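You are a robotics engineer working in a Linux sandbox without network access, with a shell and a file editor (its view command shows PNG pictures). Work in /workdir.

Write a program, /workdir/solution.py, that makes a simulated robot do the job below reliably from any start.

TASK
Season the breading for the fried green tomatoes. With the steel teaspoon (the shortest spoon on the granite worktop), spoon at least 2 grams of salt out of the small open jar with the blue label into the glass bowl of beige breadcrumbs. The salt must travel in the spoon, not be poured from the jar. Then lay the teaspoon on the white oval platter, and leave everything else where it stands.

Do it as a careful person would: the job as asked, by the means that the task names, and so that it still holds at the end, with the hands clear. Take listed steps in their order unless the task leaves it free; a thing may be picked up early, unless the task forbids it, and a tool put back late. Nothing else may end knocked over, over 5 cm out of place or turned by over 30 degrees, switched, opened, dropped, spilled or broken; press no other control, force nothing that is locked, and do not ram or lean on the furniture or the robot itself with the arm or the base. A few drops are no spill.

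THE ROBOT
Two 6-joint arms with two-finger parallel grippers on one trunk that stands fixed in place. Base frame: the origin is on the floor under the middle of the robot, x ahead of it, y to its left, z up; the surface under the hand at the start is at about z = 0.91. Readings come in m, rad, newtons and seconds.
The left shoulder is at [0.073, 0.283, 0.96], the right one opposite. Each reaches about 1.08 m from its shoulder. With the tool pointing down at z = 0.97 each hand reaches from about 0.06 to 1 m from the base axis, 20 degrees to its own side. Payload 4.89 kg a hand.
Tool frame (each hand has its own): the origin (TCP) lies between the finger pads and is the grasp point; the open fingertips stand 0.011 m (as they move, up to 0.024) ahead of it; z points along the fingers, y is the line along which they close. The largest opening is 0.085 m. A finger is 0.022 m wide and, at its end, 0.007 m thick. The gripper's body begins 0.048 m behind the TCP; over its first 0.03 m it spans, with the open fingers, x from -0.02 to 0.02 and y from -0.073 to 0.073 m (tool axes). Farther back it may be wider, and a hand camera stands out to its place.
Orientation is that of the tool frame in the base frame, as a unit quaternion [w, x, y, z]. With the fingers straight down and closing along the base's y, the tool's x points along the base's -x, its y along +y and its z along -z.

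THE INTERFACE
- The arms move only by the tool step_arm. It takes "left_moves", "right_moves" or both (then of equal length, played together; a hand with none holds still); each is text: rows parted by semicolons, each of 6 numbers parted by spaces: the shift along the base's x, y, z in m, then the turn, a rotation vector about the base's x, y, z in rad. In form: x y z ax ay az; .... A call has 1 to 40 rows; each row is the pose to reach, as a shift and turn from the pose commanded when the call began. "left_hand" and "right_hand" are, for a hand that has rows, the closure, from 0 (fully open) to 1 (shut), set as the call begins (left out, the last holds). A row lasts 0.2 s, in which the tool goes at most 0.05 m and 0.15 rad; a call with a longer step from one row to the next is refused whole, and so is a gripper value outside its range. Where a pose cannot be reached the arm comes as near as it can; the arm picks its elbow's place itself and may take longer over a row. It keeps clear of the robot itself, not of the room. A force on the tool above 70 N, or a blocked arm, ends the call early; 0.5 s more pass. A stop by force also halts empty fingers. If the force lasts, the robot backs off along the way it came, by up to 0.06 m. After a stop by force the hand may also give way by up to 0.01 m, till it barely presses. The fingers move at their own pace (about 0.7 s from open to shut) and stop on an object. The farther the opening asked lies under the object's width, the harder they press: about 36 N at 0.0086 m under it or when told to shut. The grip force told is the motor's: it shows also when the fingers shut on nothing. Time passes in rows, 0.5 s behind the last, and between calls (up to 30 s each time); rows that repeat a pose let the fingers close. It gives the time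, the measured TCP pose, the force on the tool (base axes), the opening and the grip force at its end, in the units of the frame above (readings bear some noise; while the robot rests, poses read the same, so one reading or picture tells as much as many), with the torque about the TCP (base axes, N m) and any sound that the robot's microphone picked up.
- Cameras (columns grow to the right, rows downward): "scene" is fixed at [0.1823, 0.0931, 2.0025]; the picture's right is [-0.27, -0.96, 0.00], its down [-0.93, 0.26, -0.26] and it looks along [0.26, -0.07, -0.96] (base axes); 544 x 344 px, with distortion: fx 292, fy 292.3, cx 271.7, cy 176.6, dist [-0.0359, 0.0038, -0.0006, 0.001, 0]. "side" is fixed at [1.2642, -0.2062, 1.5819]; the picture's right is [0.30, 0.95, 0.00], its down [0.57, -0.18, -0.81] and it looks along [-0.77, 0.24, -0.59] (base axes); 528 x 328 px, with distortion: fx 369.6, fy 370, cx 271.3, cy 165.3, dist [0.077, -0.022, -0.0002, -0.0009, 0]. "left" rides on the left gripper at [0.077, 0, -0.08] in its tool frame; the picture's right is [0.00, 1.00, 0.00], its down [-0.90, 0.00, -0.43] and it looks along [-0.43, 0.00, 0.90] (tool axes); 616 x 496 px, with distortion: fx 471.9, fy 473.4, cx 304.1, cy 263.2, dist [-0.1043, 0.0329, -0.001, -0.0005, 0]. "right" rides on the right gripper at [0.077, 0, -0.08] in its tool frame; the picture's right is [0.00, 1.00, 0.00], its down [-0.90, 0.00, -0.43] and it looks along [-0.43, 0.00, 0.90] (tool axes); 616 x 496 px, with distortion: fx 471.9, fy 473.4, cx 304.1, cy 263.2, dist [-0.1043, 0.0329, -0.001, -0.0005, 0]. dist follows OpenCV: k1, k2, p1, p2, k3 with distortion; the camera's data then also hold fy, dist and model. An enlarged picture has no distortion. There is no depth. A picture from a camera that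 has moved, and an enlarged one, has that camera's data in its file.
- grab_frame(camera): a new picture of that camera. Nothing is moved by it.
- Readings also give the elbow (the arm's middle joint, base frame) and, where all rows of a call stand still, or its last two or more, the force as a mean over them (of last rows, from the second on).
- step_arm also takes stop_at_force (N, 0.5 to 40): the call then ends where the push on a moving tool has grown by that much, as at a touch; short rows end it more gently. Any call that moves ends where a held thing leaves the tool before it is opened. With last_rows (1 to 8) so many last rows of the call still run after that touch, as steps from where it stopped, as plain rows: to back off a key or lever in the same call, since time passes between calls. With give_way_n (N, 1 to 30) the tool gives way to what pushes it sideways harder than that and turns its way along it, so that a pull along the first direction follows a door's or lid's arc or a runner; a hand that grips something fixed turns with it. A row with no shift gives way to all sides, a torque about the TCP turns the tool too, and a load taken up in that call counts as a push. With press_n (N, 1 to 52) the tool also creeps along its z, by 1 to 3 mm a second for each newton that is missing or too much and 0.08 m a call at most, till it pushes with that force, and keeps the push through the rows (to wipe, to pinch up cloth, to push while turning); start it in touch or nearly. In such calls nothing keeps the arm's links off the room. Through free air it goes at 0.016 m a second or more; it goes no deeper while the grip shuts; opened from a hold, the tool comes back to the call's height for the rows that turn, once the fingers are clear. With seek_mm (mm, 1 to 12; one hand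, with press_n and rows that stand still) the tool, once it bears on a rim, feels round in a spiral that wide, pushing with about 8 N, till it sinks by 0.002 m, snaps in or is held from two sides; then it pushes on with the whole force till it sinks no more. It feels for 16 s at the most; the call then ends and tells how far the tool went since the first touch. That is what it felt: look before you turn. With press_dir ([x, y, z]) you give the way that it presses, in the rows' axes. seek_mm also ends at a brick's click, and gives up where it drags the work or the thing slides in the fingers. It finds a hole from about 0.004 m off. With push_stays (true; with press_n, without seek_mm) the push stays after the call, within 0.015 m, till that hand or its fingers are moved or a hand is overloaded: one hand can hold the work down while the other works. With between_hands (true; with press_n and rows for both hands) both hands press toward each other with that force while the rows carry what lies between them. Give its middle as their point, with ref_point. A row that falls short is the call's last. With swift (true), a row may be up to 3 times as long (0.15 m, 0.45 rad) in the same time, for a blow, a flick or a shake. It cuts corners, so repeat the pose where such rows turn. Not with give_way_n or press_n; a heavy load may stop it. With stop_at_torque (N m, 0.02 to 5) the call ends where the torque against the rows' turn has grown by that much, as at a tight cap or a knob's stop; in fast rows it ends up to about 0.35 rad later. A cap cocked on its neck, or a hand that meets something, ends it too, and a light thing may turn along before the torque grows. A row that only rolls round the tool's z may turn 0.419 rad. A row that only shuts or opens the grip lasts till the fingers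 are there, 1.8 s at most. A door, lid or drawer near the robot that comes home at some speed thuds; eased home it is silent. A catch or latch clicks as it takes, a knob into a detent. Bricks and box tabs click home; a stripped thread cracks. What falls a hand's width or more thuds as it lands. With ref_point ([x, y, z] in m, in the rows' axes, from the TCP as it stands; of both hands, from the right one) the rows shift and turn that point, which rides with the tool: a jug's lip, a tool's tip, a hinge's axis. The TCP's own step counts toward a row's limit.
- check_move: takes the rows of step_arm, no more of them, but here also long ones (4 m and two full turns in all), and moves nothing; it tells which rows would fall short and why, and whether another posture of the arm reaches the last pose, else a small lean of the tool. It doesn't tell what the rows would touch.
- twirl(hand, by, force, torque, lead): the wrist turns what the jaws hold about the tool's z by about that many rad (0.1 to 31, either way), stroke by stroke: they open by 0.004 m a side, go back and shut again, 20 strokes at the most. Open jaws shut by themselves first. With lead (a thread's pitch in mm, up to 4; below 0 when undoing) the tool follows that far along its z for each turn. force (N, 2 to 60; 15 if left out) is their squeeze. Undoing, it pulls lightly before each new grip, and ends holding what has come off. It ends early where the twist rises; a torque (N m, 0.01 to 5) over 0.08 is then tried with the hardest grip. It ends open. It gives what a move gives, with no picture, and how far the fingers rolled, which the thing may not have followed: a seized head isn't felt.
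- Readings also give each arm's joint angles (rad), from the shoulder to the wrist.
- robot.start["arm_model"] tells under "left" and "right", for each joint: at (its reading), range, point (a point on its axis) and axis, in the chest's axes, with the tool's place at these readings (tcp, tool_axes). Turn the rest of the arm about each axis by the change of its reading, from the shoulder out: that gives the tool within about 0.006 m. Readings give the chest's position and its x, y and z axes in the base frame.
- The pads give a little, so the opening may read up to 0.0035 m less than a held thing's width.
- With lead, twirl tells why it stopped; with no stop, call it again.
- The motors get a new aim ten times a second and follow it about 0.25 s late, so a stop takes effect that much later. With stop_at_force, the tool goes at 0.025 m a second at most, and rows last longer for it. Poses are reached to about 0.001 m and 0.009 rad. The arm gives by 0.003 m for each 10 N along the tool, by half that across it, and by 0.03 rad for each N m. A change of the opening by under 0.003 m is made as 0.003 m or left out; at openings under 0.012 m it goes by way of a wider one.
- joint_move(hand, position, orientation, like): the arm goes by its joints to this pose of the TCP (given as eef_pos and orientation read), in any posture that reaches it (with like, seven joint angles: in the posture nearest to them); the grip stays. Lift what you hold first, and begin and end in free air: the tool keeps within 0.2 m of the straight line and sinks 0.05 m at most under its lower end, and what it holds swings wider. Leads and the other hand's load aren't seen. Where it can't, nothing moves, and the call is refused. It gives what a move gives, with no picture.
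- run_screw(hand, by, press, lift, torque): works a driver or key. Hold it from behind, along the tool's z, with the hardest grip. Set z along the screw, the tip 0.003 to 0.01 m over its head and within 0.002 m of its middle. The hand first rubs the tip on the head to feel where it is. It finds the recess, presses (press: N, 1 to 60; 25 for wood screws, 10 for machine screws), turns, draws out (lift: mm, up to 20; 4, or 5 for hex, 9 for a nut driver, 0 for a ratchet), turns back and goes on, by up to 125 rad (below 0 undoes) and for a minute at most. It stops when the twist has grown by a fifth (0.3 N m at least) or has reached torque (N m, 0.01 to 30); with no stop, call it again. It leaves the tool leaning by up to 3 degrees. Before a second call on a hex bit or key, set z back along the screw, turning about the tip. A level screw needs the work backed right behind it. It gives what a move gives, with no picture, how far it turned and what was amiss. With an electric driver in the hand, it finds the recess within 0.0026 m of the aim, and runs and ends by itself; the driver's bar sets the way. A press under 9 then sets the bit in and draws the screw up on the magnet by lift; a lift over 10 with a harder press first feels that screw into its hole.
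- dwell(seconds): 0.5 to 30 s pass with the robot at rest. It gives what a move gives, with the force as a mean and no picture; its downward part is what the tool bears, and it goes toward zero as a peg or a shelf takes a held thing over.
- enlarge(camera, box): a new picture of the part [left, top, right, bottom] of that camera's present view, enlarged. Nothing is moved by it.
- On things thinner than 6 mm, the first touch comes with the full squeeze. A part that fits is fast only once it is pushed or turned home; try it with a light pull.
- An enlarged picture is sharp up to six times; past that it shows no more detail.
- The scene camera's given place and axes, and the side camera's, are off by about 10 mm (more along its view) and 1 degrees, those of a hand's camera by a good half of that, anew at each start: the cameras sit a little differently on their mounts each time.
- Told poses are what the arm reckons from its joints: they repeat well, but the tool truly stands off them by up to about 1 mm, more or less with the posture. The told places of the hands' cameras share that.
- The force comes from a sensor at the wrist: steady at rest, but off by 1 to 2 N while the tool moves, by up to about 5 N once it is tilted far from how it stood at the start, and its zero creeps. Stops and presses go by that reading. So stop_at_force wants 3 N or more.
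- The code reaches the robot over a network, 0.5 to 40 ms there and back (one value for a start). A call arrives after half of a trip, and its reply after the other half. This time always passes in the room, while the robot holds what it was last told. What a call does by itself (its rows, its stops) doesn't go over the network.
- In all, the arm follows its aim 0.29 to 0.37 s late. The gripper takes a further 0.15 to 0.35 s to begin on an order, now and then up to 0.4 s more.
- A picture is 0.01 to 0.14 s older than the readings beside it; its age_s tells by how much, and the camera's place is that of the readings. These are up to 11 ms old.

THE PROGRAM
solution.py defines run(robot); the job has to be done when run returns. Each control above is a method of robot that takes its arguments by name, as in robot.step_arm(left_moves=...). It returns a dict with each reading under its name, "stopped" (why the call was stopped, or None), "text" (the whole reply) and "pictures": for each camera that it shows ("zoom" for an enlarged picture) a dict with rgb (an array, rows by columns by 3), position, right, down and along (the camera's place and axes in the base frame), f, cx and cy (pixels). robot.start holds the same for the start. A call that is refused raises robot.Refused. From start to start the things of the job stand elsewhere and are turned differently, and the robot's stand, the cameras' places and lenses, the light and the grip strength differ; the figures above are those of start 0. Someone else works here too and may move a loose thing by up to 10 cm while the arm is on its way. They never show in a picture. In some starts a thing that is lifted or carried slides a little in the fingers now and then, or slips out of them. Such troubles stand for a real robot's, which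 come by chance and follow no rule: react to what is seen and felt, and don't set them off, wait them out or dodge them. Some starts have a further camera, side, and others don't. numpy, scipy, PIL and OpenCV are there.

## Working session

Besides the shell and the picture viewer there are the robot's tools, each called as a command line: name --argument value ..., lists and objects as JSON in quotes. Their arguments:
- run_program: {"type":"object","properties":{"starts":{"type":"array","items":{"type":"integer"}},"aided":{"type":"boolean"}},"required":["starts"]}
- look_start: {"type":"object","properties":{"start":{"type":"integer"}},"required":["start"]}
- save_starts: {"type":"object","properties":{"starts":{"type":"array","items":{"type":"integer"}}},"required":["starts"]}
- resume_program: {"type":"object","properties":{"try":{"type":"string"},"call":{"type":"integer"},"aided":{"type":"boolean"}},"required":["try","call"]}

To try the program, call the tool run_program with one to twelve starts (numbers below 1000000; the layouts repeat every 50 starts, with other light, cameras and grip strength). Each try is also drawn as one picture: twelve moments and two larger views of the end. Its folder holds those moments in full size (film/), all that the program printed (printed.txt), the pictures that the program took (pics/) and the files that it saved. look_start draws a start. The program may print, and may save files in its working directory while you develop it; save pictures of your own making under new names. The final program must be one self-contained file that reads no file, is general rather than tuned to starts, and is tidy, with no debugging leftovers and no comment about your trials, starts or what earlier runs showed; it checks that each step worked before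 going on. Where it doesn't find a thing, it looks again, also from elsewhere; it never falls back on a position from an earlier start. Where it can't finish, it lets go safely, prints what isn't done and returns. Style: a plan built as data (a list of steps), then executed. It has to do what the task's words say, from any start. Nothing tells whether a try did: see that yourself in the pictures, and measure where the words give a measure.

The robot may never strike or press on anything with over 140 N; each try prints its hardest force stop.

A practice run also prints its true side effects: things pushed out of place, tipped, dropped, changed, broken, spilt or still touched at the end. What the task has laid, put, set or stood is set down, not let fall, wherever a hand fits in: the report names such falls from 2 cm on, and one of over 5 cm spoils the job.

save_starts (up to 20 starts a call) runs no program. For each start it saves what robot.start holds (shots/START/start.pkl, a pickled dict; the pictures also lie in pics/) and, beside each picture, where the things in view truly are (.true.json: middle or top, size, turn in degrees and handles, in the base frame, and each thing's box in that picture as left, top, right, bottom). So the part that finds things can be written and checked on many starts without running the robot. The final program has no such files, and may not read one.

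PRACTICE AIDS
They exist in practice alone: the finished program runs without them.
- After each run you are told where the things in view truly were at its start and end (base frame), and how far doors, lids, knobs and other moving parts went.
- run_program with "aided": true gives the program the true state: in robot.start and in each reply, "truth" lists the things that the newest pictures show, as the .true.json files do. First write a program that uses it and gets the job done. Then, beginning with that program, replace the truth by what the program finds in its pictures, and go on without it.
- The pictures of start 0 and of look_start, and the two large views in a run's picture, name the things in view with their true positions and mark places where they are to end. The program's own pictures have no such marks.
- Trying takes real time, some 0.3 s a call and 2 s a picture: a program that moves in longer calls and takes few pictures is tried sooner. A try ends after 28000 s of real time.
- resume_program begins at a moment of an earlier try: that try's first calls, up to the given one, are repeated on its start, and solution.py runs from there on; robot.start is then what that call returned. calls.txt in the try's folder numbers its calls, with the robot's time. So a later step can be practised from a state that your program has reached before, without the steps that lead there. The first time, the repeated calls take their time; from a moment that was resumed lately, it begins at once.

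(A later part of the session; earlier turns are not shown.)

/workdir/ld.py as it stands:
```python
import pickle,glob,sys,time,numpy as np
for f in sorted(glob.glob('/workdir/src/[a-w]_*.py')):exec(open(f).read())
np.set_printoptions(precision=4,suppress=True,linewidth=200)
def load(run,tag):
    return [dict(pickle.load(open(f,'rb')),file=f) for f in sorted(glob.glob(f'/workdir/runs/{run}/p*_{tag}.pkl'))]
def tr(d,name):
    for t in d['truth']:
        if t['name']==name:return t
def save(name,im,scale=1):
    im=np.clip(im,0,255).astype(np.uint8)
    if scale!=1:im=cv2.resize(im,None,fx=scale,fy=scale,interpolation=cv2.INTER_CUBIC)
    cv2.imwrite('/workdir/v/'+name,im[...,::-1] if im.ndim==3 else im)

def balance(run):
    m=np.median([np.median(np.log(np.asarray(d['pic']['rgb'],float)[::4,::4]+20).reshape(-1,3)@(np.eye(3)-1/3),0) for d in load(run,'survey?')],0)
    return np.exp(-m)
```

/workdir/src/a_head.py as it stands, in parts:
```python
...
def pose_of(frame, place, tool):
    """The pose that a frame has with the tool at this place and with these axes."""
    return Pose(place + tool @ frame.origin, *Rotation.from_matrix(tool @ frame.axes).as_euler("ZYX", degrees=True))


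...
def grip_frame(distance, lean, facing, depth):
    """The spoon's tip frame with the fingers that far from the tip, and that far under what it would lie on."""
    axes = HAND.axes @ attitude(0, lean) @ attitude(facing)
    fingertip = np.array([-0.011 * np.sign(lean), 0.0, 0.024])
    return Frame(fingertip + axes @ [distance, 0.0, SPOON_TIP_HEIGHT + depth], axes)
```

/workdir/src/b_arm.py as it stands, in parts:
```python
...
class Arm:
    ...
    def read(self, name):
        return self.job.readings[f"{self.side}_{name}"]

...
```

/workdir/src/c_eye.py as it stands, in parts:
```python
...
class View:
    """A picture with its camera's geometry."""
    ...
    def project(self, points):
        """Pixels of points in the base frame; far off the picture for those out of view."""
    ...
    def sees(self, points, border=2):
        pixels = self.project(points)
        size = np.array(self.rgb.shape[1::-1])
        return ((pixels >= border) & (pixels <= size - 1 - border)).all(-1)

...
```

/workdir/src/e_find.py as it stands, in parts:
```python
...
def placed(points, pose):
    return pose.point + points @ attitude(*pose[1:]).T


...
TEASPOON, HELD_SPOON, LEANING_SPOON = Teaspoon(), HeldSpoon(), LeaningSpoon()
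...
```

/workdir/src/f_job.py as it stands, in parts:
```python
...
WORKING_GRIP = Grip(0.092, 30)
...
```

run_program --starts '[4,13,15,16,18,19,20,21]' --aided false

```text
start 4: the program ran to its end; ended at 375 s after 256 calls; force stops 0; side effects: none; picture: runs/033_start4/film.png
truly, at the start (base frame, m): teaspoon middle [0.356, -0.17, 0.917], turned 38.0 degrees; salt jar middle [0.516, 0.002, 0.942], turned 52.0 degrees; crumb bowl middle [0.821, 0.184, 0.956], turned -90.0 degrees; serving platter middle [0.32, 0.3, 0.924], turned -90.0 degrees; salt jar cap middle [0.57, -0.15, 0.918], turned -90.0 degrees; green tomato slice middle [0.544, 0.403, 0.92], turned -121.0 degrees; glass lid middle [0.82, -0.187, 1.093], turned -109.0 degrees; green tomato slice middle [0.554, 0.324, 0.92], turned -168.0 degrees; green tomato slice middle [0.653, 0.393, 0.92], turned 51.0 degrees; baking tray middle [0.591, 0.274, 0.922], turned -92.0 degrees; paper towel middle [0.591, 0.273, 0.914], its own corners [[0.484, 0.452, 0.915], [0.474, 0.1, 0.914], [0.698, 0.094, 0.914], [0.708, 0.446, 0.914]], 100% lying open; green tomato slice middle [0.663, 0.307, 0.92], turned 4.0 degrees; green tomato slice middle [0.543, 0.244, 0.92], turned 145.0 degrees; electric skillet middle [0.818, -0.181, 0.992], turned -90.0 degrees; green tomato slice middle [0.666, 0.235, 0.921], turned -43.0 degrees; bamboo board middle [0.795, -0.194, 0.919], turned -90.0 degrees
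truly, at the end (base frame, m): teaspoon middle [0.32, 0.299, 0.923], turned 90.0 degrees; salt jar middle [0.515, 0.012, 0.942], turned 50.0 degrees; crumb bowl middle [0.821, 0.184, 0.956], turned -90.0 degrees; serving platter middle [0.32, 0.3, 0.924], turned -90.0 degrees; green tomato slice middle [0.543, 0.244, 0.92], turned 145.0 degrees; green tomato slice middle [0.554, 0.324, 0.92], turned -168.0 degrees; green tomato slice middle [0.55, 0.159, 0.92], turned 98.0 degrees; green tomato slice middle [0.544, 0.403, 0.92], turned -121.0 degrees; baking tray middle [0.591, 0.274, 0.922], turned -92.0 degrees; paper towel middle [0.591, 0.273, 0.914], its own corners [[0.484, 0.452, 0.915], [0.474, 0.1, 0.914], [0.698, 0.094, 0.914], [0.708, 0.446, 0.914]], 100% lying open
While trying to take the teaspoon: the teaspoon slipped out of the fingers.
While trying to take the teaspoon: the teaspoon slipped out of the fingers.
While trying to take the teaspoon: the teaspoon slipped out of the fingers.
While trying to fill the teaspoon with salt: the teaspoon has shifted in the fingers.
While trying to take the teaspoon: the teaspoon slipped out of the fingers.
At least 4.5 g of salt went into the breadcrumbs.
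The teaspoon lies on the platter.

start 13: the program ran to its end; ended at 153 s after 94 calls; force stops 0; side effects: none; picture: runs/033_start13/film.png
truly, at the start (base frame, m): teaspoon middle [0.298, -0.11, 0.917], turned 166.0 degrees; salt jar middle [0.461, -0.049, 0.942], turned -34.0 degrees; crumb bowl middle [0.821, 0.134, 0.956], turned -90.0 degrees; serving platter middle [0.289, 0.223, 0.924], turned 87.0 degrees; salt jar cap middle [0.57, -0.2, 0.918], turned -90.0 degrees; green tomato slice middle [0.544, 0.353, 0.92], turned -121.0 degrees; green tomato slice middle [0.554, 0.274, 0.92], turned -168.0 degrees; green tomato slice middle [0.543, 0.194, 0.92], turned 145.0 degrees; baking tray middle [0.591, 0.224, 0.922], turned -92.0 degrees; paper towel middle [0.591, 0.223, 0.914], its own corners [[0.484, 0.402, 0.915], [0.474, 0.05, 0.914], [0.698, 0.044, 0.914], [0.708, 0.396, 0.914]], 100% lying open; glass lid middle [0.82, -0.237, 1.093], turned -109.0 degrees; green tomato slice middle [0.653, 0.343, 0.92], turned 51.0 degrees; green tomato slice middle [0.663, 0.257, 0.92], turned 4.0 degrees; green tomato slice middle [0.55, 0.109, 0.92], turned 98.0 degrees; electric skillet middle [0.818, -0.231, 0.992], turned -90.0 degrees; green tomato slice middle [0.666, 0.185, 0.921], turned -43.0 degrees
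truly, at the end (base frame, m): teaspoon middle [0.289, 0.223, 0.923], turned 87.0 degrees; salt jar middle [0.462, -0.039, 0.942], turned -33.0 degrees; crumb bowl middle [0.821, 0.134, 0.956], turned -90.0 degrees; serving platter middle [0.289, 0.223, 0.924], turned 87.0 degrees; green tomato slice middle [0.543, 0.194, 0.92], turned 145.0 degrees; green tomato slice middle [0.55, 0.109, 0.92], turned 98.0 degrees; green tomato slice middle [0.554, 0.274, 0.92], turned -168.0 degrees
At least 4.5 g of salt went into the breadcrumbs.
The teaspoon lies on the platter.

start 15: the program ran to its end; ended at 427 s after 267 calls; force stops 0; side effects: none; picture: runs/033_start15/film.png
truly, at the start (base frame, m): teaspoon middle [0.303, -0.075, 0.917], turned -104.0 degrees; salt jar middle [0.522, -0.042, 0.942], turned 118.0 degrees; crumb bowl middle [0.821, 0.134, 0.956], turned -90.0 degrees; serving platter middle [0.32, 0.25, 0.924], turned -90.0 degrees; salt jar cap middle [0.57, -0.2, 0.918], turned -90.0 degrees; green tomato slice middle [0.554, 0.274, 0.92], turned -168.0 degrees; green tomato slice middle [0.544, 0.353, 0.92], turned -121.0 degrees; green tomato slice middle [0.543, 0.194, 0.92], turned 145.0 degrees; glass lid middle [0.82, -0.237, 1.093], turned -109.0 degrees; baking tray middle [0.591, 0.224, 0.922], turned -92.0 degrees; paper towel middle [0.591, 0.223, 0.914], its own corners [[0.484, 0.402, 0.915], [0.474, 0.05, 0.914], [0.698, 0.044, 0.914], [0.708, 0.396, 0.914]], 100% lying open; green tomato slice middle [0.653, 0.343, 0.92], turned 51.0 degrees; electric skillet middle [0.818, -0.231, 0.992], turned -90.0 degrees; green tomato slice middle [0.663, 0.257, 0.92], turned 4.0 degrees; green tomato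 slice middle [0.55, 0.109, 0.92], turned 98.0 degrees; green tomato slice middle [0.666, 0.185, 0.921], turned -43.0 degrees
truly, at the end (base frame, m): teaspoon middle [0.32, 0.25, 0.923], turned 89.0 degrees; salt jar middle [0.523, -0.04, 0.942], turned 119.0 degrees; crumb bowl middle [0.821, 0.134, 0.956], turned -90.0 degrees; serving platter middle [0.32, 0.25, 0.924], turned -90.0 degrees; green tomato slice middle [0.543, 0.194, 0.92], turned 145.0 degrees; green tomato slice middle [0.554, 0.274, 0.92], turned -168.0 degrees; green tomato slice middle [0.55, 0.109, 0.92], turned 98.0 degrees; green tomato slice middle [0.544, 0.353, 0.92], turned -121.0 degrees; baking tray middle [0.591, 0.224, 0.922], turned -92.0 degrees; paper towel middle [0.591, 0.223, 0.914], its own corners [[0.484, 0.402, 0.915], [0.474, 0.05, 0.914], [0.698, 0.044, 0.914], [0.708, 0.396, 0.914]], 100% lying open
While trying to take the teaspoon: the teaspoon slipped out of the fingers.
While trying to fill the teaspoon with salt: the teaspoon has shifted in the fingers.
At least 3.1 g of salt went into the breadcrumbs.
The teaspoon lies on the platter.

start 16: the program ran to its end; ended at 155 s after 96 calls; force stops 0; side effects: none; picture: runs/033_start16/film.png
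truly, at the start (base frame, m): teaspoon middle [0.393, -0.262, 0.917], turned -19.0 degrees; salt jar middle [0.451, -0.033, 0.942], turned 87.0 degrees; crumb bowl middle [0.821, 0.134, 0.956], turned -90.0 degrees; serving platter middle [0.32, 0.25, 0.924], turned -90.0 degrees; salt jar cap middle [0.57, -0.2, 0.918], turned -90.0 degrees; green tomato slice middle [0.543, 0.194, 0.92], turned 145.0 degrees; green tomato slice middle [0.554, 0.274, 0.92], turned -168.0 degrees; baking tray middle [0.591, 0.224, 0.922], turned -92.0 degrees; paper towel middle [0.591, 0.223, 0.914], its own corners [[0.484, 0.402, 0.915], [0.474, 0.05, 0.914], [0.698, 0.044, 0.914], [0.708, 0.396, 0.914]], 100% lying open; glass lid middle [0.82, -0.237, 1.093], turned -109.0 degrees; green tomato slice middle [0.544, 0.353, 0.92], turned -121.0 degrees; green tomato slice middle [0.55, 0.109, 0.92], turned 98.0 degrees; electric skillet middle [0.818, -0.231, 0.992], turned -90.0 degrees; green tomato slice middle [0.663, 0.257, 0.92], turned 4.0 degrees; green tomato slice middle [0.666, 0.185, 0.921], turned -43.0 degrees; green tomato slice middle [0.653, 0.343, 0.92], turned 51.0 degrees
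truly, at the end (base frame, m): teaspoon middle [0.319, 0.25, 0.923], turned 90.0 degrees; salt jar middle [0.452, -0.024, 0.942], turned 88.0 degrees; crumb bowl middle [0.821, 0.134, 0.956], turned -90.0 degrees; serving platter middle [0.32, 0.25, 0.924], turned -90.0 degrees; green tomato slice middle [0.543, 0.194, 0.92], turned 145.0 degrees; green tomato slice middle [0.554, 0.274, 0.92], turned -168.0 degrees; green tomato slice middle [0.55, 0.109, 0.92], turned 98.0 degrees; green tomato slice middle [0.544, 0.353, 0.92], turned -121.0 degrees; baking tray middle [0.591, 0.224, 0.922], turned -92.0 degrees; paper towel middle [0.591, 0.223, 0.914], its own corners [[0.484, 0.402, 0.915], [0.474, 0.05, 0.914], [0.698, 0.044, 0.914], [0.708, 0.396, 0.914]], 100% lying open
truly, parts that move: heat dial turns from 0 (shut) to 220 (open) degrees: 40 at the start, 40 to 40 on the way, 40 at the end
At least 3.8 g of salt went into the breadcrumbs.
The teaspoon lies on the platter.

start 18: the program ran to its end; ended at 252 s after 164 calls; force stops 0; side effects: none; picture: runs/033_start18/film.png
truly, at the start (base frame, m): teaspoon middle [0.351, -0.189, 0.917], turned -80.0 degrees; salt jar middle [0.532, 0.017, 0.942], turned -158.0 degrees; crumb bowl middle [0.871, 0.184, 0.956], turned -90.0 degrees; serving platter middle [0.37, 0.3, 0.924], turned -90.0 degrees; green tomato slice middle [0.593, 0.244, 0.92], turned 145.0 degrees; green tomato slice middle [0.604, 0.324, 0.92], turned -168.0 degrees; green tomato slice middle [0.6, 0.159, 0.92], turned 98.0 degrees; baking tray middle [0.641, 0.274, 0.922], turned -92.0 degrees; paper towel middle [0.641, 0.273, 0.914], its own corners [[0.534, 0.452, 0.915], [0.524, 0.1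, 0.914], [0.748, 0.094, 0.914], [0.758, 0.446, 0.914]], 100% lying open; green tomato slice middle [0.594, 0.403, 0.92], turned -121.0 degrees; green tomato slice middle [0.716, 0.235, 0.921], turned -43.0 degrees; green tomato slice middle [0.713, 0.307, 0.92], turned 4.0 degrees; green tomato slice middle [0.706, 0.16, 0.92], turned -90.0 degrees; green tomato slice middle [0.703, 0.393, 0.92], turned 51.0 degrees; salt jar cap middle [0.62, -0.15, 0.918], turned -90.0 degrees; buttermilk bowl middle [0.872, 0.379, 0.949], turned -90.0 degrees
truly, at the end (base frame, m): teaspoon middle [0.371, 0.299, 0.923], turned 90.0 degrees; salt jar middle [0.532, 0.025, 0.942], turned -159.0 degrees; crumb bowl middle [0.871, 0.184, 0.956], turned -90.0 degrees; serving platter middle [0.37, 0.3, 0.924], turned -90.0 degrees; green tomato slice middle [0.593, 0.244, 0.92], turned 145.0 degrees; green tomato slice middle [0.604, 0.324, 0.92], turned -168.0 degrees; green tomato slice middle [0.6, 0.159, 0.92], turned 98.0 degrees; green tomato slice middle [0.594, 0.403, 0.92], turned -121.0 degrees; baking tray middle [0.641, 0.274, 0.922], turned -92.0 degrees; paper towel middle [0.641, 0.273, 0.914], its own corners [[0.534, 0.452, 0.915], [0.524, 0.1, 0.914], [0.748, 0.094, 0.914], [0.758, 0.446, 0.914]], 100% lying open
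While trying to take the teaspoon: the teaspoon slipped out of the fingers.
While trying to fill the teaspoon with salt: the teaspoon has shifted in the fingers.
At least 3.9 g of salt went into the breadcrumbs.
The teaspoon lies on the platter.

start 19: the program ran to its end; ended at 189 s after 121 calls; force stops 0; side effects: none; picture: runs/033_start19/film.png
truly, at the start (base frame, m): teaspoon middle [0.383, -0.233, 0.917], turned 93.0 degrees; salt jar middle [0.526, -0.079, 0.942], turned -177.0 degrees; crumb bowl middle [0.871, 0.084, 0.956], turned -90.0 degrees; serving platter middle [0.37, 0.2, 0.924], turned -90.0 degrees; green tomato slice middle [0.604, 0.224, 0.92], turned -168.0 degrees; green tomato slice middle [0.593, 0.144, 0.92], turned 145.0 degrees; green tomato slice middle [0.594, 0.303, 0.92], turned -121.0 degrees; salt jar cap middle [0.62, -0.25, 0.918], turned -90.0 degrees; baking tray middle [0.641, 0.174, 0.922], turned -92.0 degrees; paper towel middle [0.641, 0.173, 0.914], its own corners [[0.534, 0.352, 0.915], [0.524, 0.0, 0.914], [0.748, -0.006, 0.914], [0.758, 0.346, 0.914]], 100% lying open; green tomato slice middle [0.6, 0.059, 0.92], turned 98.0 degrees; green tomato slice middle [0.713, 0.207, 0.92], turned 4.0 degrees; green tomato slice middle [0.703, 0.292, 0.92], turned 51.0 degrees; green tomato slice middle [0.716, 0.135, 0.921], turned -43.0 degrees; green tomato slice middle [0.706, 0.059, 0.92], turned -90.0 degrees; glass lid middle [0.87, -0.287, 1.093], turned -109.0 degrees
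truly, at the end (base frame, m): teaspoon middle [0.37, 0.2, 0.923], turned 90.0 degrees; salt jar middle [0.531, -0.069, 0.942], turned -179.0 degrees; crumb bowl middle [0.871, 0.084, 0.956], turned -90.0 degrees; serving platter middle [0.37, 0.2, 0.924], turned -90.0 degrees; green tomato slice middle [0.593, 0.144, 0.92], turned 145.0 degrees; green tomato slice middle [0.604, 0.224, 0.92], turned -168.0 degrees; green tomato slice middle [0.6, 0.059, 0.92], turned 98.0 degrees; green tomato slice middle [0.594, 0.303, 0.92], turned -121.0 degrees; baking tray middle [0.641, 0.174, 0.922], turned -92.0 degrees; paper towel middle [0.641, 0.173, 0.914], its own corners [[0.534, 0.352, 0.915], [0.524, 0.0, 0.914], [0.748, -0.006, 0.914], [0.758, 0.346, 0.914]], 100% lying open
truly, parts that move: second utensil unit drawer slides from 0 (shut) to 495 (open) mm: 0 at the start, 0 to 0 on the way, 0 at the end
At least 3.1 g of salt went into the breadcrumbs.
The teaspoon lies on the platter.

start 20: the program ran to its end; ended at 155 s after 92 calls; force stops 0; side effects: none; picture: runs/033_start20/film.png
truly, at the start (base frame, m): teaspoon middle [0.276, -0.065, 0.917], turned 47.0 degrees; salt jar middle [0.456, -0.01, 0.942], turned 27.0 degrees; crumb bowl middle [0.821, 0.184, 0.956], turned -90.0 degrees; serving platter middle [0.288, 0.319, 0.924], turned -88.0 degrees; green tomato slice middle [0.543, 0.244, 0.92], turned 145.0 degrees; green tomato slice middle [0.554, 0.324, 0.92], turned -168.0 degrees; green tomato slice middle [0.544, 0.403, 0.92], turned -121.0 degrees; baking tray middle [0.591, 0.274, 0.922], turned -92.0 degrees; paper towel middle [0.591, 0.273, 0.914], its own corners [[0.484, 0.452, 0.915],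 [0.474, 0.1, 0.914], [0.698, 0.094, 0.914], [0.708, 0.446, 0.914]], 100% lying open; green tomato slice middle [0.55, 0.159, 0.92], turned 98.0 degrees; salt jar cap middle [0.57, -0.15, 0.918], turned -90.0 degrees; green tomato slice middle [0.663, 0.307, 0.92], turned 4.0 degrees; green tomato slice middle [0.653, 0.393, 0.92], turned 51.0 degrees; green tomato slice middle [0.666, 0.235, 0.921], turned -43.0 degrees; green tomato slice middle [0.656, 0.16, 0.92], turned -90.0 degrees; dredging fork middle [0.505, 0.65, 0.921], turned -86.0 degrees
truly, at the end (base frame, m): teaspoon middle [0.287, 0.319, 0.923], turned 92.0 degrees; salt jar middle [0.456, -0.002, 0.942], turned 28.0 degrees; crumb bowl middle [0.821, 0.184, 0.956], turned -90.0 degrees; serving platter middle [0.288, 0.319, 0.924], turned -88.0 degrees; green tomato slice middle [0.543, 0.244, 0.92], turned 145.0 degrees; green tomato slice middle [0.554, 0.324, 0.92], turned -168.0 degrees; green tomato slice middle [0.544, 0.403, 0.92], turned -121.0 degrees; green tomato slice middle [0.55, 0.159, 0.92], turned 98.0 degrees; baking tray middle [0.591, 0.274, 0.922], turned -92.0 degrees; paper towel middle [0.591, 0.273, 0.914], its own corners [[0.484, 0.452, 0.915], [0.474, 0.1, 0.914], [0.698, 0.094, 0.914], [0.708, 0.446, 0.914]], 100% lying open
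At least 4.4 g of salt went into the breadcrumbs.
The teaspoon lies on the platter.

start 21: the program ran to its end; ended at 150 s after 92 calls; force stops 0; side effects: none; picture: runs/033_start21/film.png
truly, at the start (base frame, m): teaspoon middle [0.273, -0.129, 0.917], turned -169.0 degrees; salt jar middle [0.451, 0.008, 0.942], turned -85.0 degrees; crumb bowl middle [0.821, 0.184, 0.956], turned -90.0 degrees; serving platter middle [0.32, 0.3, 0.924], turned -90.0 degrees; green tomato slice middle [0.554, 0.324, 0.92], turned -168.0 degrees; green tomato slice middle [0.543, 0.244, 0.92], turned 145.0 degrees; green tomato slice middle [0.544, 0.403, 0.92], turned -121.0 degrees; baking tray middle [0.591, 0.274, 0.922], turned -92.0 degrees; paper towel middle [0.591, 0.273, 0.914], its own corners [[0.484, 0.452, 0.915], [0.474, 0.1, 0.914], [0.698, 0.094, 0.914], [0.708, 0.446, 0.914]], 100% lying open; green tomato slice middle [0.55, 0.159, 0.92], turned 98.0 degrees; green tomato slice middle [0.663, 0.307, 0.92], turned 4.0 degrees; green tomato slice middle [0.653, 0.393, 0.92], turned 51.0 degrees; green tomato slice middle [0.666, 0.235, 0.921], turned -43.0 degrees; green tomato slice middle [0.656, 0.16, 0.92], turned -90.0 degrees; salt jar cap middle [0.57, -0.15, 0.918], turned -90.0 degrees; dredging fork middle [0.505, 0.65, 0.921], turned -86.0 degrees
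truly, at the end (base frame, m): teaspoon middle [0.321, 0.301, 0.923], turned 90.0 degrees; salt jar middle [0.452, 0.019, 0.942], turned -85.0 degrees; crumb bowl middle [0.821, 0.184, 0.956], turned -90.0 degrees; serving platter middle [0.32, 0.3, 0.924], turned -90.0 degrees; green tomato slice middle [0.543, 0.244, 0.92], turned 145.0 degrees; green tomato slice middle [0.554, 0.324, 0.92], turned -168.0 degrees; green tomato slice middle [0.55, 0.159, 0.92], turned 98.0 degrees; green tomato slice middle [0.544, 0.403, 0.92], turned -121.0 degrees; baking tray middle [0.591, 0.274, 0.922], turned -92.0 degrees; paper towel middle [0.591, 0.273, 0.914], its own corners [[0.484, 0.452, 0.915], [0.474, 0.1, 0.914], [0.698, 0.094, 0.914], [0.708, 0.446, 0.914]], 100% lying open
truly, parts that move: second utensil unit drawer slides from 0 (shut) to 495 (open) mm: 0 at the start, 0 to 0 on the way, 0 at the end
At least 3.7 g of salt went into the breadcrumbs.
The teaspoon lies on the platter.
```

View /workdir/runs/033_start15/film.png

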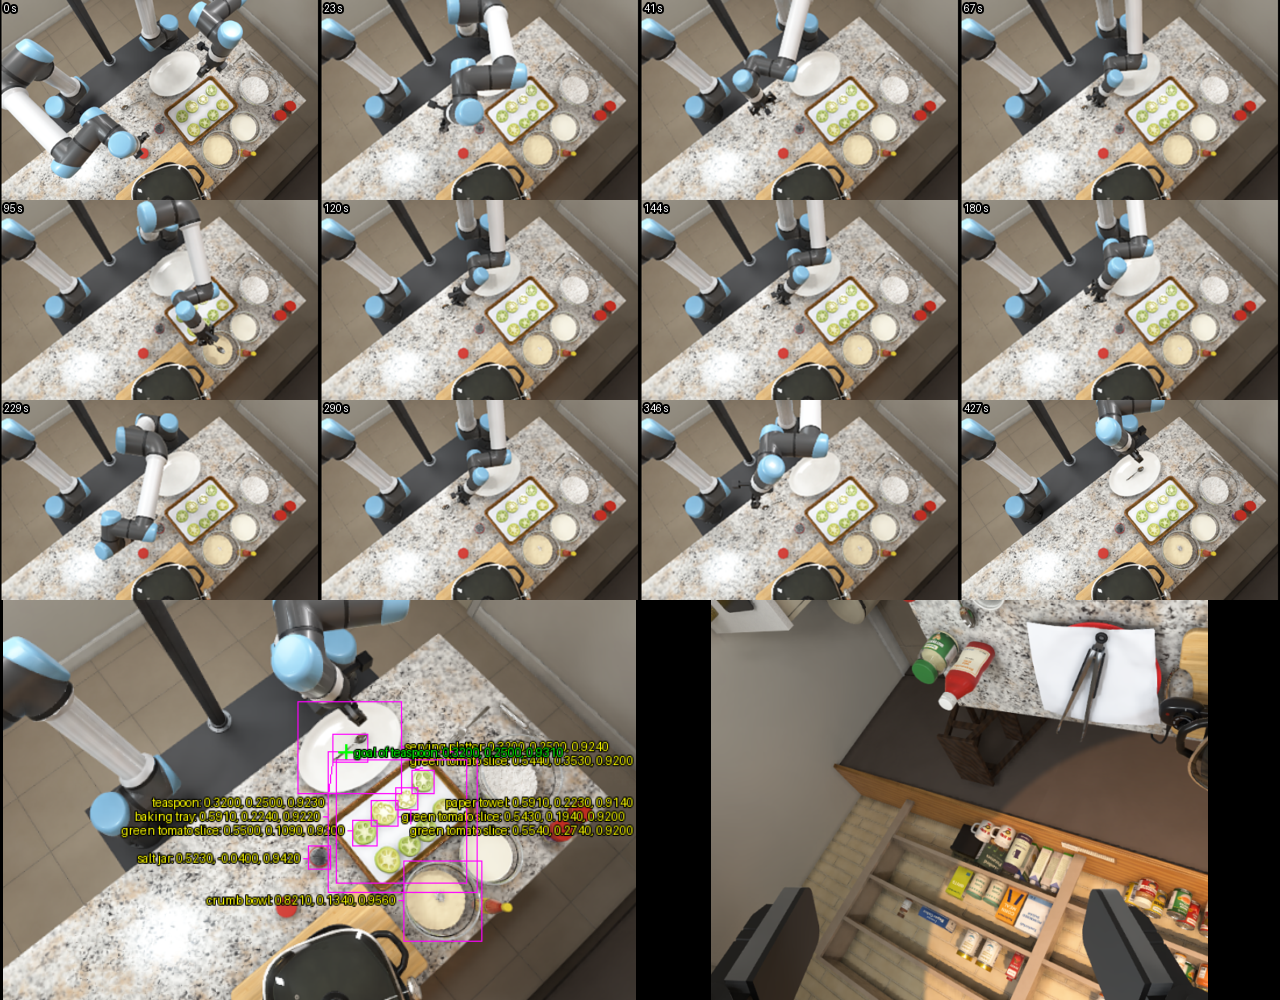

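```bash
cd /workdir; ls runs/033_start15 runs/033_start15/pics | head -30; ls runs/033_start15/pics | wc -l; ls runs/033_start15/pics | grep -v json | tr '\n' ' '; head -c 900 runs/033_start15/calls.txt
```

```text
runs/033_start15:
calls.txt
film
film.png
pics
printed.txt
solution.py

runs/033_start15/pics:
000_left.json
000_left.png
000_right.json
000_right.png
000_scene.json
000_scene.png
000_side.json
000_side.png
010_left.json
010_left.png
011_zoom.json
011_zoom.png
013_zoom.json
013_zoom.png
017_left.json
017_left.png
018_zoom.json
018_zoom.png
023_left.json
023_left.png
028_left.json
126
000_left.png 000_right.png 000_scene.png 000_side.png 010_left.png 011_zoom.png 013_zoom.png 017_left.png 018_zoom.png 023_left.png 028_left.png 032_left.png 035_left.png 039_left.png 043_left.png 046_left.png 058_zoom.png 064_left.png 065_zoom.png 069_zoom.png 073_left.png 074_zoom.png 080_zoom.png 097_left.png 098_zoom.png 102_left.png 116_left.png 119_left.png 135_left.png 136_zoom.png 140_left.png 153_left.png 156_left.png 167_zoom.png 172_left.png 173_zoom.png 176_zoom.png 180_left.png 181_zoom.png 187_zoom.png 201_left.png 202_zoom.png 206_left.png 219_left.png 222_left.png 233_zoom.png 237_left.png 238_zoom.png 252_left.png 253_zoom.png 257_left.png 260_left.png 271_zoom.png 275_left.png 276_zoom.png 280_zoom.png 283_left.png 284_zoom.png 289_zoom.png 293_left.png 294_zoom.png 306_left.png 307_zoom.png 1 0.1 s check_move
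2 1.1 s step_arm
3 1.1 s check_move
4 2.0 s step_arm
5 2.0 s check_move
6 5.9 s step_arm
7 5.9 s check_move
8 7.8 s step_arm
9 7.8 s grab_frame
10 11.2 s enlarge
11 12.9 s enlarge
12 15.4 s check_move
13 18.3 s step_arm
14 18.3 s grab_frame
15 23.4 s enlarge
16 25.5 s check_move
17 29.0 s step_arm
18 29.0 s grab_frame
19 29.1 s check_move
20 34.8 s step_arm
21 38.3 s step_arm
22 38.3 s grab_frame
23 38.3 s check_move
24 40.8 s step_arm
25 40.8 s grab_frame
26 40.8 s check_move
27 44.1 s step_arm
28 44.1 s grab_frame
29 44.1 s check_move
30 47.8 s step_arm
31 47.8 s grab_frame
32 50.8 s check_move
33 55.1 s step_arm
34 55.1 s grab_frame
35 58.0 s check_move
36 60.1 s step_arm
37 60.1 s grab_frame
38 62.6 s check_move
39 63.9 s step_arm
40 63.9 s check_move
41 67.5 s step_arm
42 67.5 s check_move
43 68.8 s step_arm
44 70.6 s step_arm
45 70.7 s check_move
46 72.3 s step_a
```

```bash
cd /workdir && cat > zs.py <<'EOF'
import sys,glob,cv2,numpy as np
# zs.py out cols scale run pattern
out,cols,scale=sys.argv[1],int(sys.argv[2]),float(sys.argv[3]);ims=[]
for a in sys.argv[4:]:
    r,ns=a.split(':')
    for n in ns.split(','):
      for f in sorted(glob.glob(f'runs/{r}/pics/{int(n):03d}_*.png' if n.isdigit() else f'runs/{r}/pics/*{n}.png')):
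        im=cv2.imread(f);k=min(616*scale/im.shape[1],496*scale/im.shape[0]);im=cv2.resize(im,None,fx=k,fy=k,interpolation=cv2.INTER_AREA)
        c=np.zeros((int(496*scale)+1,int(616*scale)+1,3),np.uint8);c[:im.shape[0],:im.shape[1]]=im
        cv2.putText(c,r[4:]+' '+f.split('/')[-1][:-4],(3,12),0,0.4,(0,255,255),1);ims.append(c)
while len(ims)%cols:ims.append(np.zeros_like(ims[0]))
cv2.imwrite('v/'+out,np.vstack([np.hstack(ims[i:i+cols]) for i in range(0,len(ims),cols)]))
EOF
python3 zs.py a.png 7 0.32 033_start15:zoom
```

```text
(no output)
```

View /workdir/v/a.png

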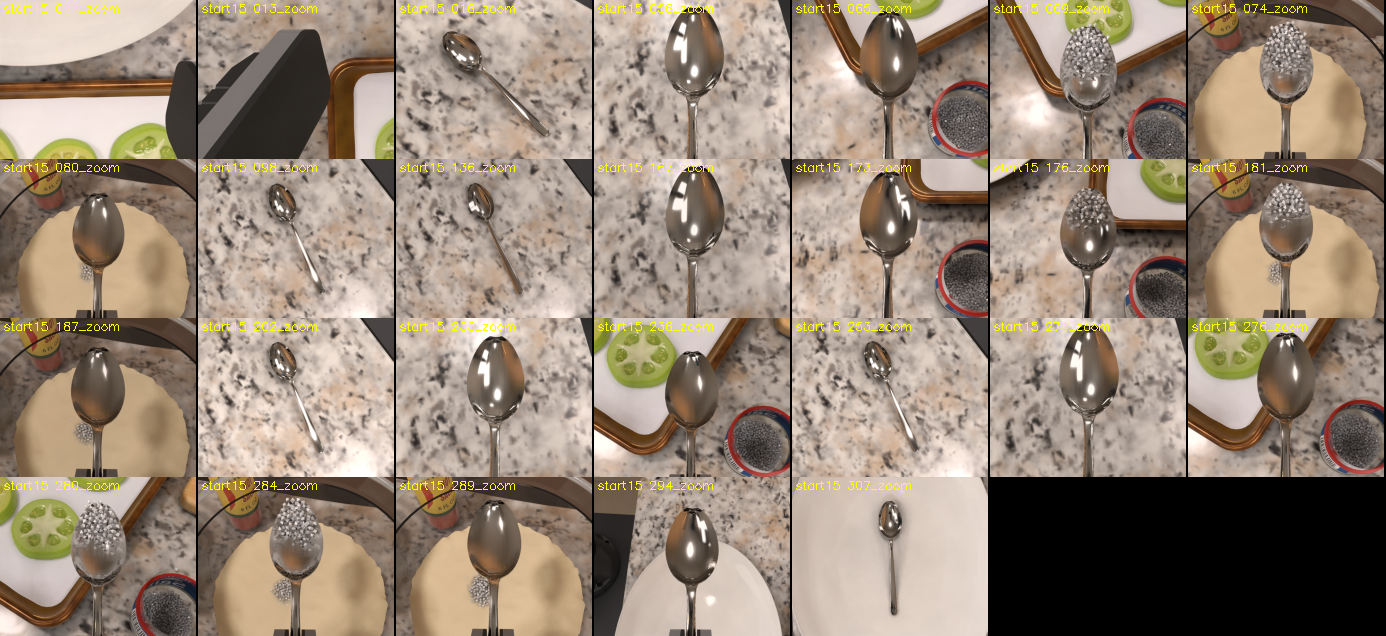

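```bash
cd /workdir && export OMP_NUM_THREADS=1; cat > t49.py <<'EOF'
exec(open('/workdir/ld.py').read())
W=grip_frame(*WORKING_GRIP);rows=[]
for f in sorted(glob.glob('shots/*/start.pkl'),key=lambda f:int(f.split('/')[1])):
    st=pickle.load(open(f,'rb'));v=View(st['pictures']['left']);w,x,y,z=st['left_orientation'];tool=Rotation.from_quat([x,y,z,w]).as_matrix();place=np.array(st['left_eef_pos'])
    P=pose_of(W,place,tool);px=v.project(placed(HELD_SPOON.outline,P))
    rows.append((int(f.split('/')[1]),v.rgb.shape[:2],round(v.focal[0]),round(px[:,1].min()),round(v.sees(placed(HELD_SPOON.outline,P)).mean(),2)))
print(*rows,sep='; ')
EOF
python3 t49.py
```

```text
(0, (496, 616), 472, 57, np.float64(1.0)); (1, (496, 616), 472, 57, np.float64(1.0)); (2, (496, 616), 472, 52, np.float64(1.0)); (3, (496, 616), 472, 54, np.float64(1.0)); (4, (496, 616), 472, 57, np.float64(1.0)); (5, (496, 616), 472, 56, np.float64(1.0)); (6, (496, 616), 472, 57, np.float64(1.0)); (7, (496, 616), 472, 55, np.float64(1.0)); (8, (496, 616), 472, 55, np.float64(1.0)); (9, (496, 616), 472, 56, np.float64(1.0)); (10, (496, 616), 472, 49, np.float64(1.0)); (11, (496, 616), 472, 56, np.float64(1.0)); (12, (496, 616), 472, 67, np.float64(1.0)); (13, (496, 616), 472, 62, np.float64(1.0)); (14, (496, 616), 472, 54, np.float64(1.0)); (15, (496, 616), 472, 53, np.float64(1.0)); (16, (496, 616), 472, 55, np.float64(1.0)); (17, (496, 616), 472, 55, np.float64(1.0)); (18, (496, 616), 472, 54, np.float64(1.0)); (19, (496, 616), 472, 54, np.float64(1.0)); (20, (496, 616), 472, 55, np.float64(1.0)); (21, (496, 616), 472, 54, np.float64(1.0)); (22, (496, 616), 472, 56, np.float64(1.0)); (23, (496, 616), 472, 55, np.float64(1.0)); (24, (496, 616), 472, 56, np.float64(1.0)); (25, (496, 616), 472, 56, np.float64(1.0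)); (26, (496, 616), 472, 56, np.float64(1.0)); (27, (496, 616), 472, 54, np.float64(1.0)); (28, (496, 616), 472, 57, np.float64(1.0)); (29, (496, 616), 472, 57, np.float64(1.0))
```

```bash
cd /workdir && sed -n 1,60p src/f_job.py | head -5 >/dev/null; sed -n '/def check_grip/,/def hover/p' src/f_job.py; sed -n '/def touch_down/,/def carry_to/p;/def calibrate/,/def turn_spoon/p' src/f_job.py; sed -n '/^class LeaningSpoon/,/^class Jar/p' src/e_find.py; tail -c 300 solution.py | cat -A | tail -4
```

```text
    def check_grip(self):
        left = "left the tool" in (self.readings["stopped"] or "") or self.arm.read("gripper_width") < 0.0012
        if self.held and left:
            self.release(self.arm.where(self.held))
            self.lost_at_jar = self.from_jar(self.seen[TEASPOON]) < 0.03
            raise Trouble("the teaspoon slipped out of the fingers")

    def release(self, pose):
        self.seen[TEASPOON], self.arm.held, self.loaded, self.unsettled = pose, None, False, True

    # -------------------------------------------------------------- looking

    def get_clear(self):
        """Goes straight up till hand and spoon are above jar and bowl."""
        place, tool = self.arm.tool()
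        self.arm.rise(place[2] + self.worktop + CLEAR - 0.025 - self.arm.lowest(place, tool))
        self.dipping = False

    def look_down(self, spot, distance=0.44):
        """A view of a spot from above, with the least turn of the wrist; None if out of reach."""
        self.get_clear()
        target = at_height(spot, self.worktop)
        now, outward = self.arm.where(self.eye.frame).heading, self.arm.outward(target)
        headings = sorted(outward + np.arange(60, 301, 30), key=lambda heading: angle_between(heading, now))
        pitches = (0,) if self.loaded else (0, -15, 15)
        aims = [(heading, pitch) for pitch in pitches for heading in headings]
        # Open fingers are out of the camera's way.
        return self.eye.look_at(target, distance, aims, closure=None if self.held else OPEN)

    def look_round(self, spot, stands):
        """Views of a spot from those of the stands (heading past the arm's own, pitch, distance) in reach."""
        views = []
        for turn, pitch, distance in stands:
            aims = product(self.arm.outward(spot) + turn + np.array([0, -30, 30]), (pitch, pitch + 10, pitch - 10))
            views.append(self.eye.look_at(spot, distance, aims, closure=OPEN))
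        return [view for view in views if view]

    def notice(self, thing, view):
        """Whether a thing is found in the present view; its pose is kept."""
        floor = self.worktop
        if thing is TEASPOON and self.calibrated and self.from_platter(self.seen[thing]).mean() < 1:
            floor += PLATTER_FLOOR
        last = self.seen.get(thing)
        if thing is TEASPOON and view.origin[2] > floor + 0.3:
            # From afar a rim or a fork can pass for a spoon, so what looks like one gets a closer look.
            closer = (thing.find(self.eye.enlarge(placed(thing.outline, rough), 30), floor, last, rough.point)
                      for rough in thing.find(view, floor, last, allowance=0.1)[:2])
            poses = next(filter(None, closer), [])
        else:
            poses = thing.find(view, floor, last)
        if poses:
            self.seen[thing] = poses[0]
        return bool(poses)

    def search(self, things):
        """Finds things anew: first round where they last were, then all over the worktop."""
        last = [self.seen[thing].point for thing in things if thing in self.seen]
        spots = last + sorted(LOOKOUTS, key=lambda spot: gap(spot, last[0])) if last else LOOKOUTS
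        for distance, spot in product((0.44, 0.32), spots):
            if view := self.look_down(spot, distance):
                things = [thing for thing in things if not self.notice(thing, view)]
            if not things:
                return
        raise Trouble("could not find the " + " and the ".join(thing.name for thing in things))

    def hover(self, thing, way, tolerance):
    def touch_down(self, frame, pose, depth=0.012):
        """Goes down slowly, at most that far under the pose; returns whether something was felt."""
        return self.arm.move(frame, [raised(pose, -depth)], step=0.001, touch=TOUCH)

    def pinch(self, grip):
        """Takes the lying spoon by its handle: just off what that lies on, or in the air past the worktop's edge."""
        frame, spoon = grip_frame(*grip), self.come_down(grip)
        self.touch_down(frame, spoon)
        self.arm.move(frame, [raised(self.arm.where(frame), 0.001)])
        self.shut_on_handle(frame)

    def shut_on_handle(self, frame):
        self.arm.set_fingers(SHUT)
        if not 0.0015 < self.arm.read("gripper_width") < 0.011:
            self.arm.set_fingers(HALF_OPEN)
            self.unsettled = True
            raise Trouble("the fingers missed the teaspoon's handle")
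        self.arm.held, self.grip_is_good = frame, False

    def carry_to(self, pose):
    def calibrate(self):
        spoon, jar = self.seen[TEASPOON].point, self.seen[JAR].point
        views = []
        for spot in (at_height(spoon + share * (jar - spoon), self.worktop) for share in (0.3, 0.6)):
            views += self.look_round(spot, [(105, 0, 0.42), (60, 10, 0.25), (130, -10, 0.3), (210, 25, 0.25)])
            measured = measure_mount(views, spot) if len(views) > 2 else None
            if measured:
                self.eye.mount_error, self.worktop = measured
                self.calibrated = True
                for thing in (TEASPOON, JAR):
                    last = self.seen[thing]
                    poses = thing.find(views[0], self.worktop, last, last.point)
                    self.seen[thing] = next((pose for pose in poses if gap(pose.point, last.point) < 0.03), last)
                return
        raise Trouble("the camera's views of the worktop do not agree")

    def retrieve_spoon(self):
        """Takes the spoon off the jar, if that is where it has come to rest."""
        self.dipping = False
        self.arm.rise(self.worktop + 0.2)
        views = self.look_round(self.seen[JAR].point + UP * JAR_HEIGHT, [(120, 0, 0.3), (210, 25, 0.28)])
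        if not (views and self.notice(JAR, views[0])):
            self.search([JAR])
            raise Trouble("the salt jar is not to be seen where it was")
        jar = self.seen[JAR]
        spoon = LEANING_SPOON.pose_seen(views, jar, self.seen[TEASPOON].heading)
        if spoon is None:
            self.lost_at_jar = False
            return
        frames = [grip_frame(*grip) for grip in RETRIEVING_GRIPS if self.can_take(spoon, grip)]
        if not (frames and self.arm.travel(frames[0], [raised(spoon, CLEAR)], closure=HALF_OPEN)):
            raise Trouble("no free way to the teaspoon")
        self.arm.move(frames[0], [spoon], step=0.015)
        self.shut_on_handle(frames[0])
        # Drawn out steeply, it leaves its salt in the jar.
        self.lost_at_jar, self.dipping = False, True
        self.arm.move(self.held, [Pose(jar.point + UP * height, spoon.heading, 72) for height in (0.045, 0.05, 0.09)],
                      step=0.015, turn=6)

    def settle_spoon(self):
        """Finds the spoon anew. If it rests on one side of its bowl, a touch on the handle rights it."""
        self.search([TEASPOON])
        spoon = self.seen[TEASPOON]
        grip = next((grip for grip in PRESSING_GRIPS if self.can_take(spoon, grip)), None)
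        if grip and abs(spoon.roll) > 10 and not self.seasoned:
            frame, spoon = grip_frame(*grip), self.come_down(grip)
            self.arm.set_fingers(SHUT)
            self.touch_down(frame, spoon)
            self.arm.move(frame, [raised(spoon, 0.012)], step=0.003)
        self.unsettled = False

    def turn_spoon(self):
class LeaningSpoon(Thing):
    """The handle of a teaspoon that stands in the jar or lies across its mouth."""

    outline = spoon_outline(0.05, SPOON_LENGTH)

    def pose_seen(self, views, jar, heading):
        """The spoon's pose with its handle on the jar's rim, within 30 degrees of a heading; or None."""
        def pose_for(values):
            turn, pitch, side, slide = values * [0.7, 0.7, self.cell, self.cell]
            inward = ahead(heading + turn + np.degrees(side / JAR_MOUTH))
            rim = jar.point + UP * (JAR_HEIGHT + 0.001) - JAR_MOUTH * inward
            return Pose(rim - attitude(heading + turn, pitch) @ on_handle(0.07 + slide), heading + turn, pitch)

        pose, fit = self.fit(views, pose_for, [range(-42, 43, 3), range(0, 100, 4), (-6, -3, 0, 3, 6), (-16, 0, 8)])
        return pose if fit.mean() > 0.25 else None


class Jar(Thing):
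        print(f"Not done: that is less than {WANTED_GRAMS:.0f} g.")$
    print("The teaspoon lies on the platter." if job.laid else "Not done: the teaspoon is not on the platter.")$
$
$
```

```bash
cd /workdir && ls && wc -l solution.py && cat build.sh && tail -c 300 solution.py | cat -A | tail -8
```

```text
R.pkl
__pycache__
build.sh
cal.pkl
cand0.pkl
cand1.pkl
dbg.py
dbg2.py
dev_common.py
dev_job.py
dev_log.py
dev_resume.py
exp1.py
exp10.py
exp2.py
exp3.py
exp4.py
exp5.py
exp6.py
exp7.py
exp8.py
exp9.py
exp_count.py
exp_dump.py
exp_jar.py
exp_weigh.py
expc.py
fake.py
geo0.py
kin0.py
ld.py
lg.sh
lib0.py
mkcal.py
mont.py
o1.txt
o2.txt
o3.txt
pics
runs
shots
show.py
sim.py
solution.py
src
src_bak_029
start0
t1.py
t10.py
t11.py
t2.py
t20.py
t21.py
t22.py
t23.py
t3.py
t30.py
t31.py
t32.py
t33.py
t34.py
t35.py
t4.py
t40.py
t40_0.log
t40_1.log
t41.py
t42.py
t43.py
t44.py
t45.py
t46.py
t47.py
t48.py
t49.py
t5.py
t6.py
t7.py
t8.py
t9.py
tab.py
v
zs.py
1271 solution.py
#!/bin/bash
cd /workdir; if [ "$1" = final ]; then cat src/[a-w]_*.py > solution.py; else cat src/[a-w]_*.py dev_log.py $2 > solution.py; fi; python3 -m py_compile solution.py && wc -l solution.py
let_go()$
    print(f"At least {job.added:.1f} g of salt went into the breadcrumbs.")$
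    if job.added < WANTED_GRAMS:$
        print(f"Not done: that is less than {WANTED_GRAMS:.0f} g.")$
    print("The teaspoon lies on the platter." if job.laid else "Not done: the teaspoon is not on the platter.")$
$
$
```

```bash
cd /workdir && python3 - <<'E'
p='src/f_job.py'
s=open(p).read().rstrip('\n')+'\n'
open(p,'w').write(s)
E
./build.sh final && cp solution.py solution_final_candidate.py && md5sum solution.py
```

```text
1269 solution.py
597443dce1517c69526b1db08ed7a0eb  solution.py
```

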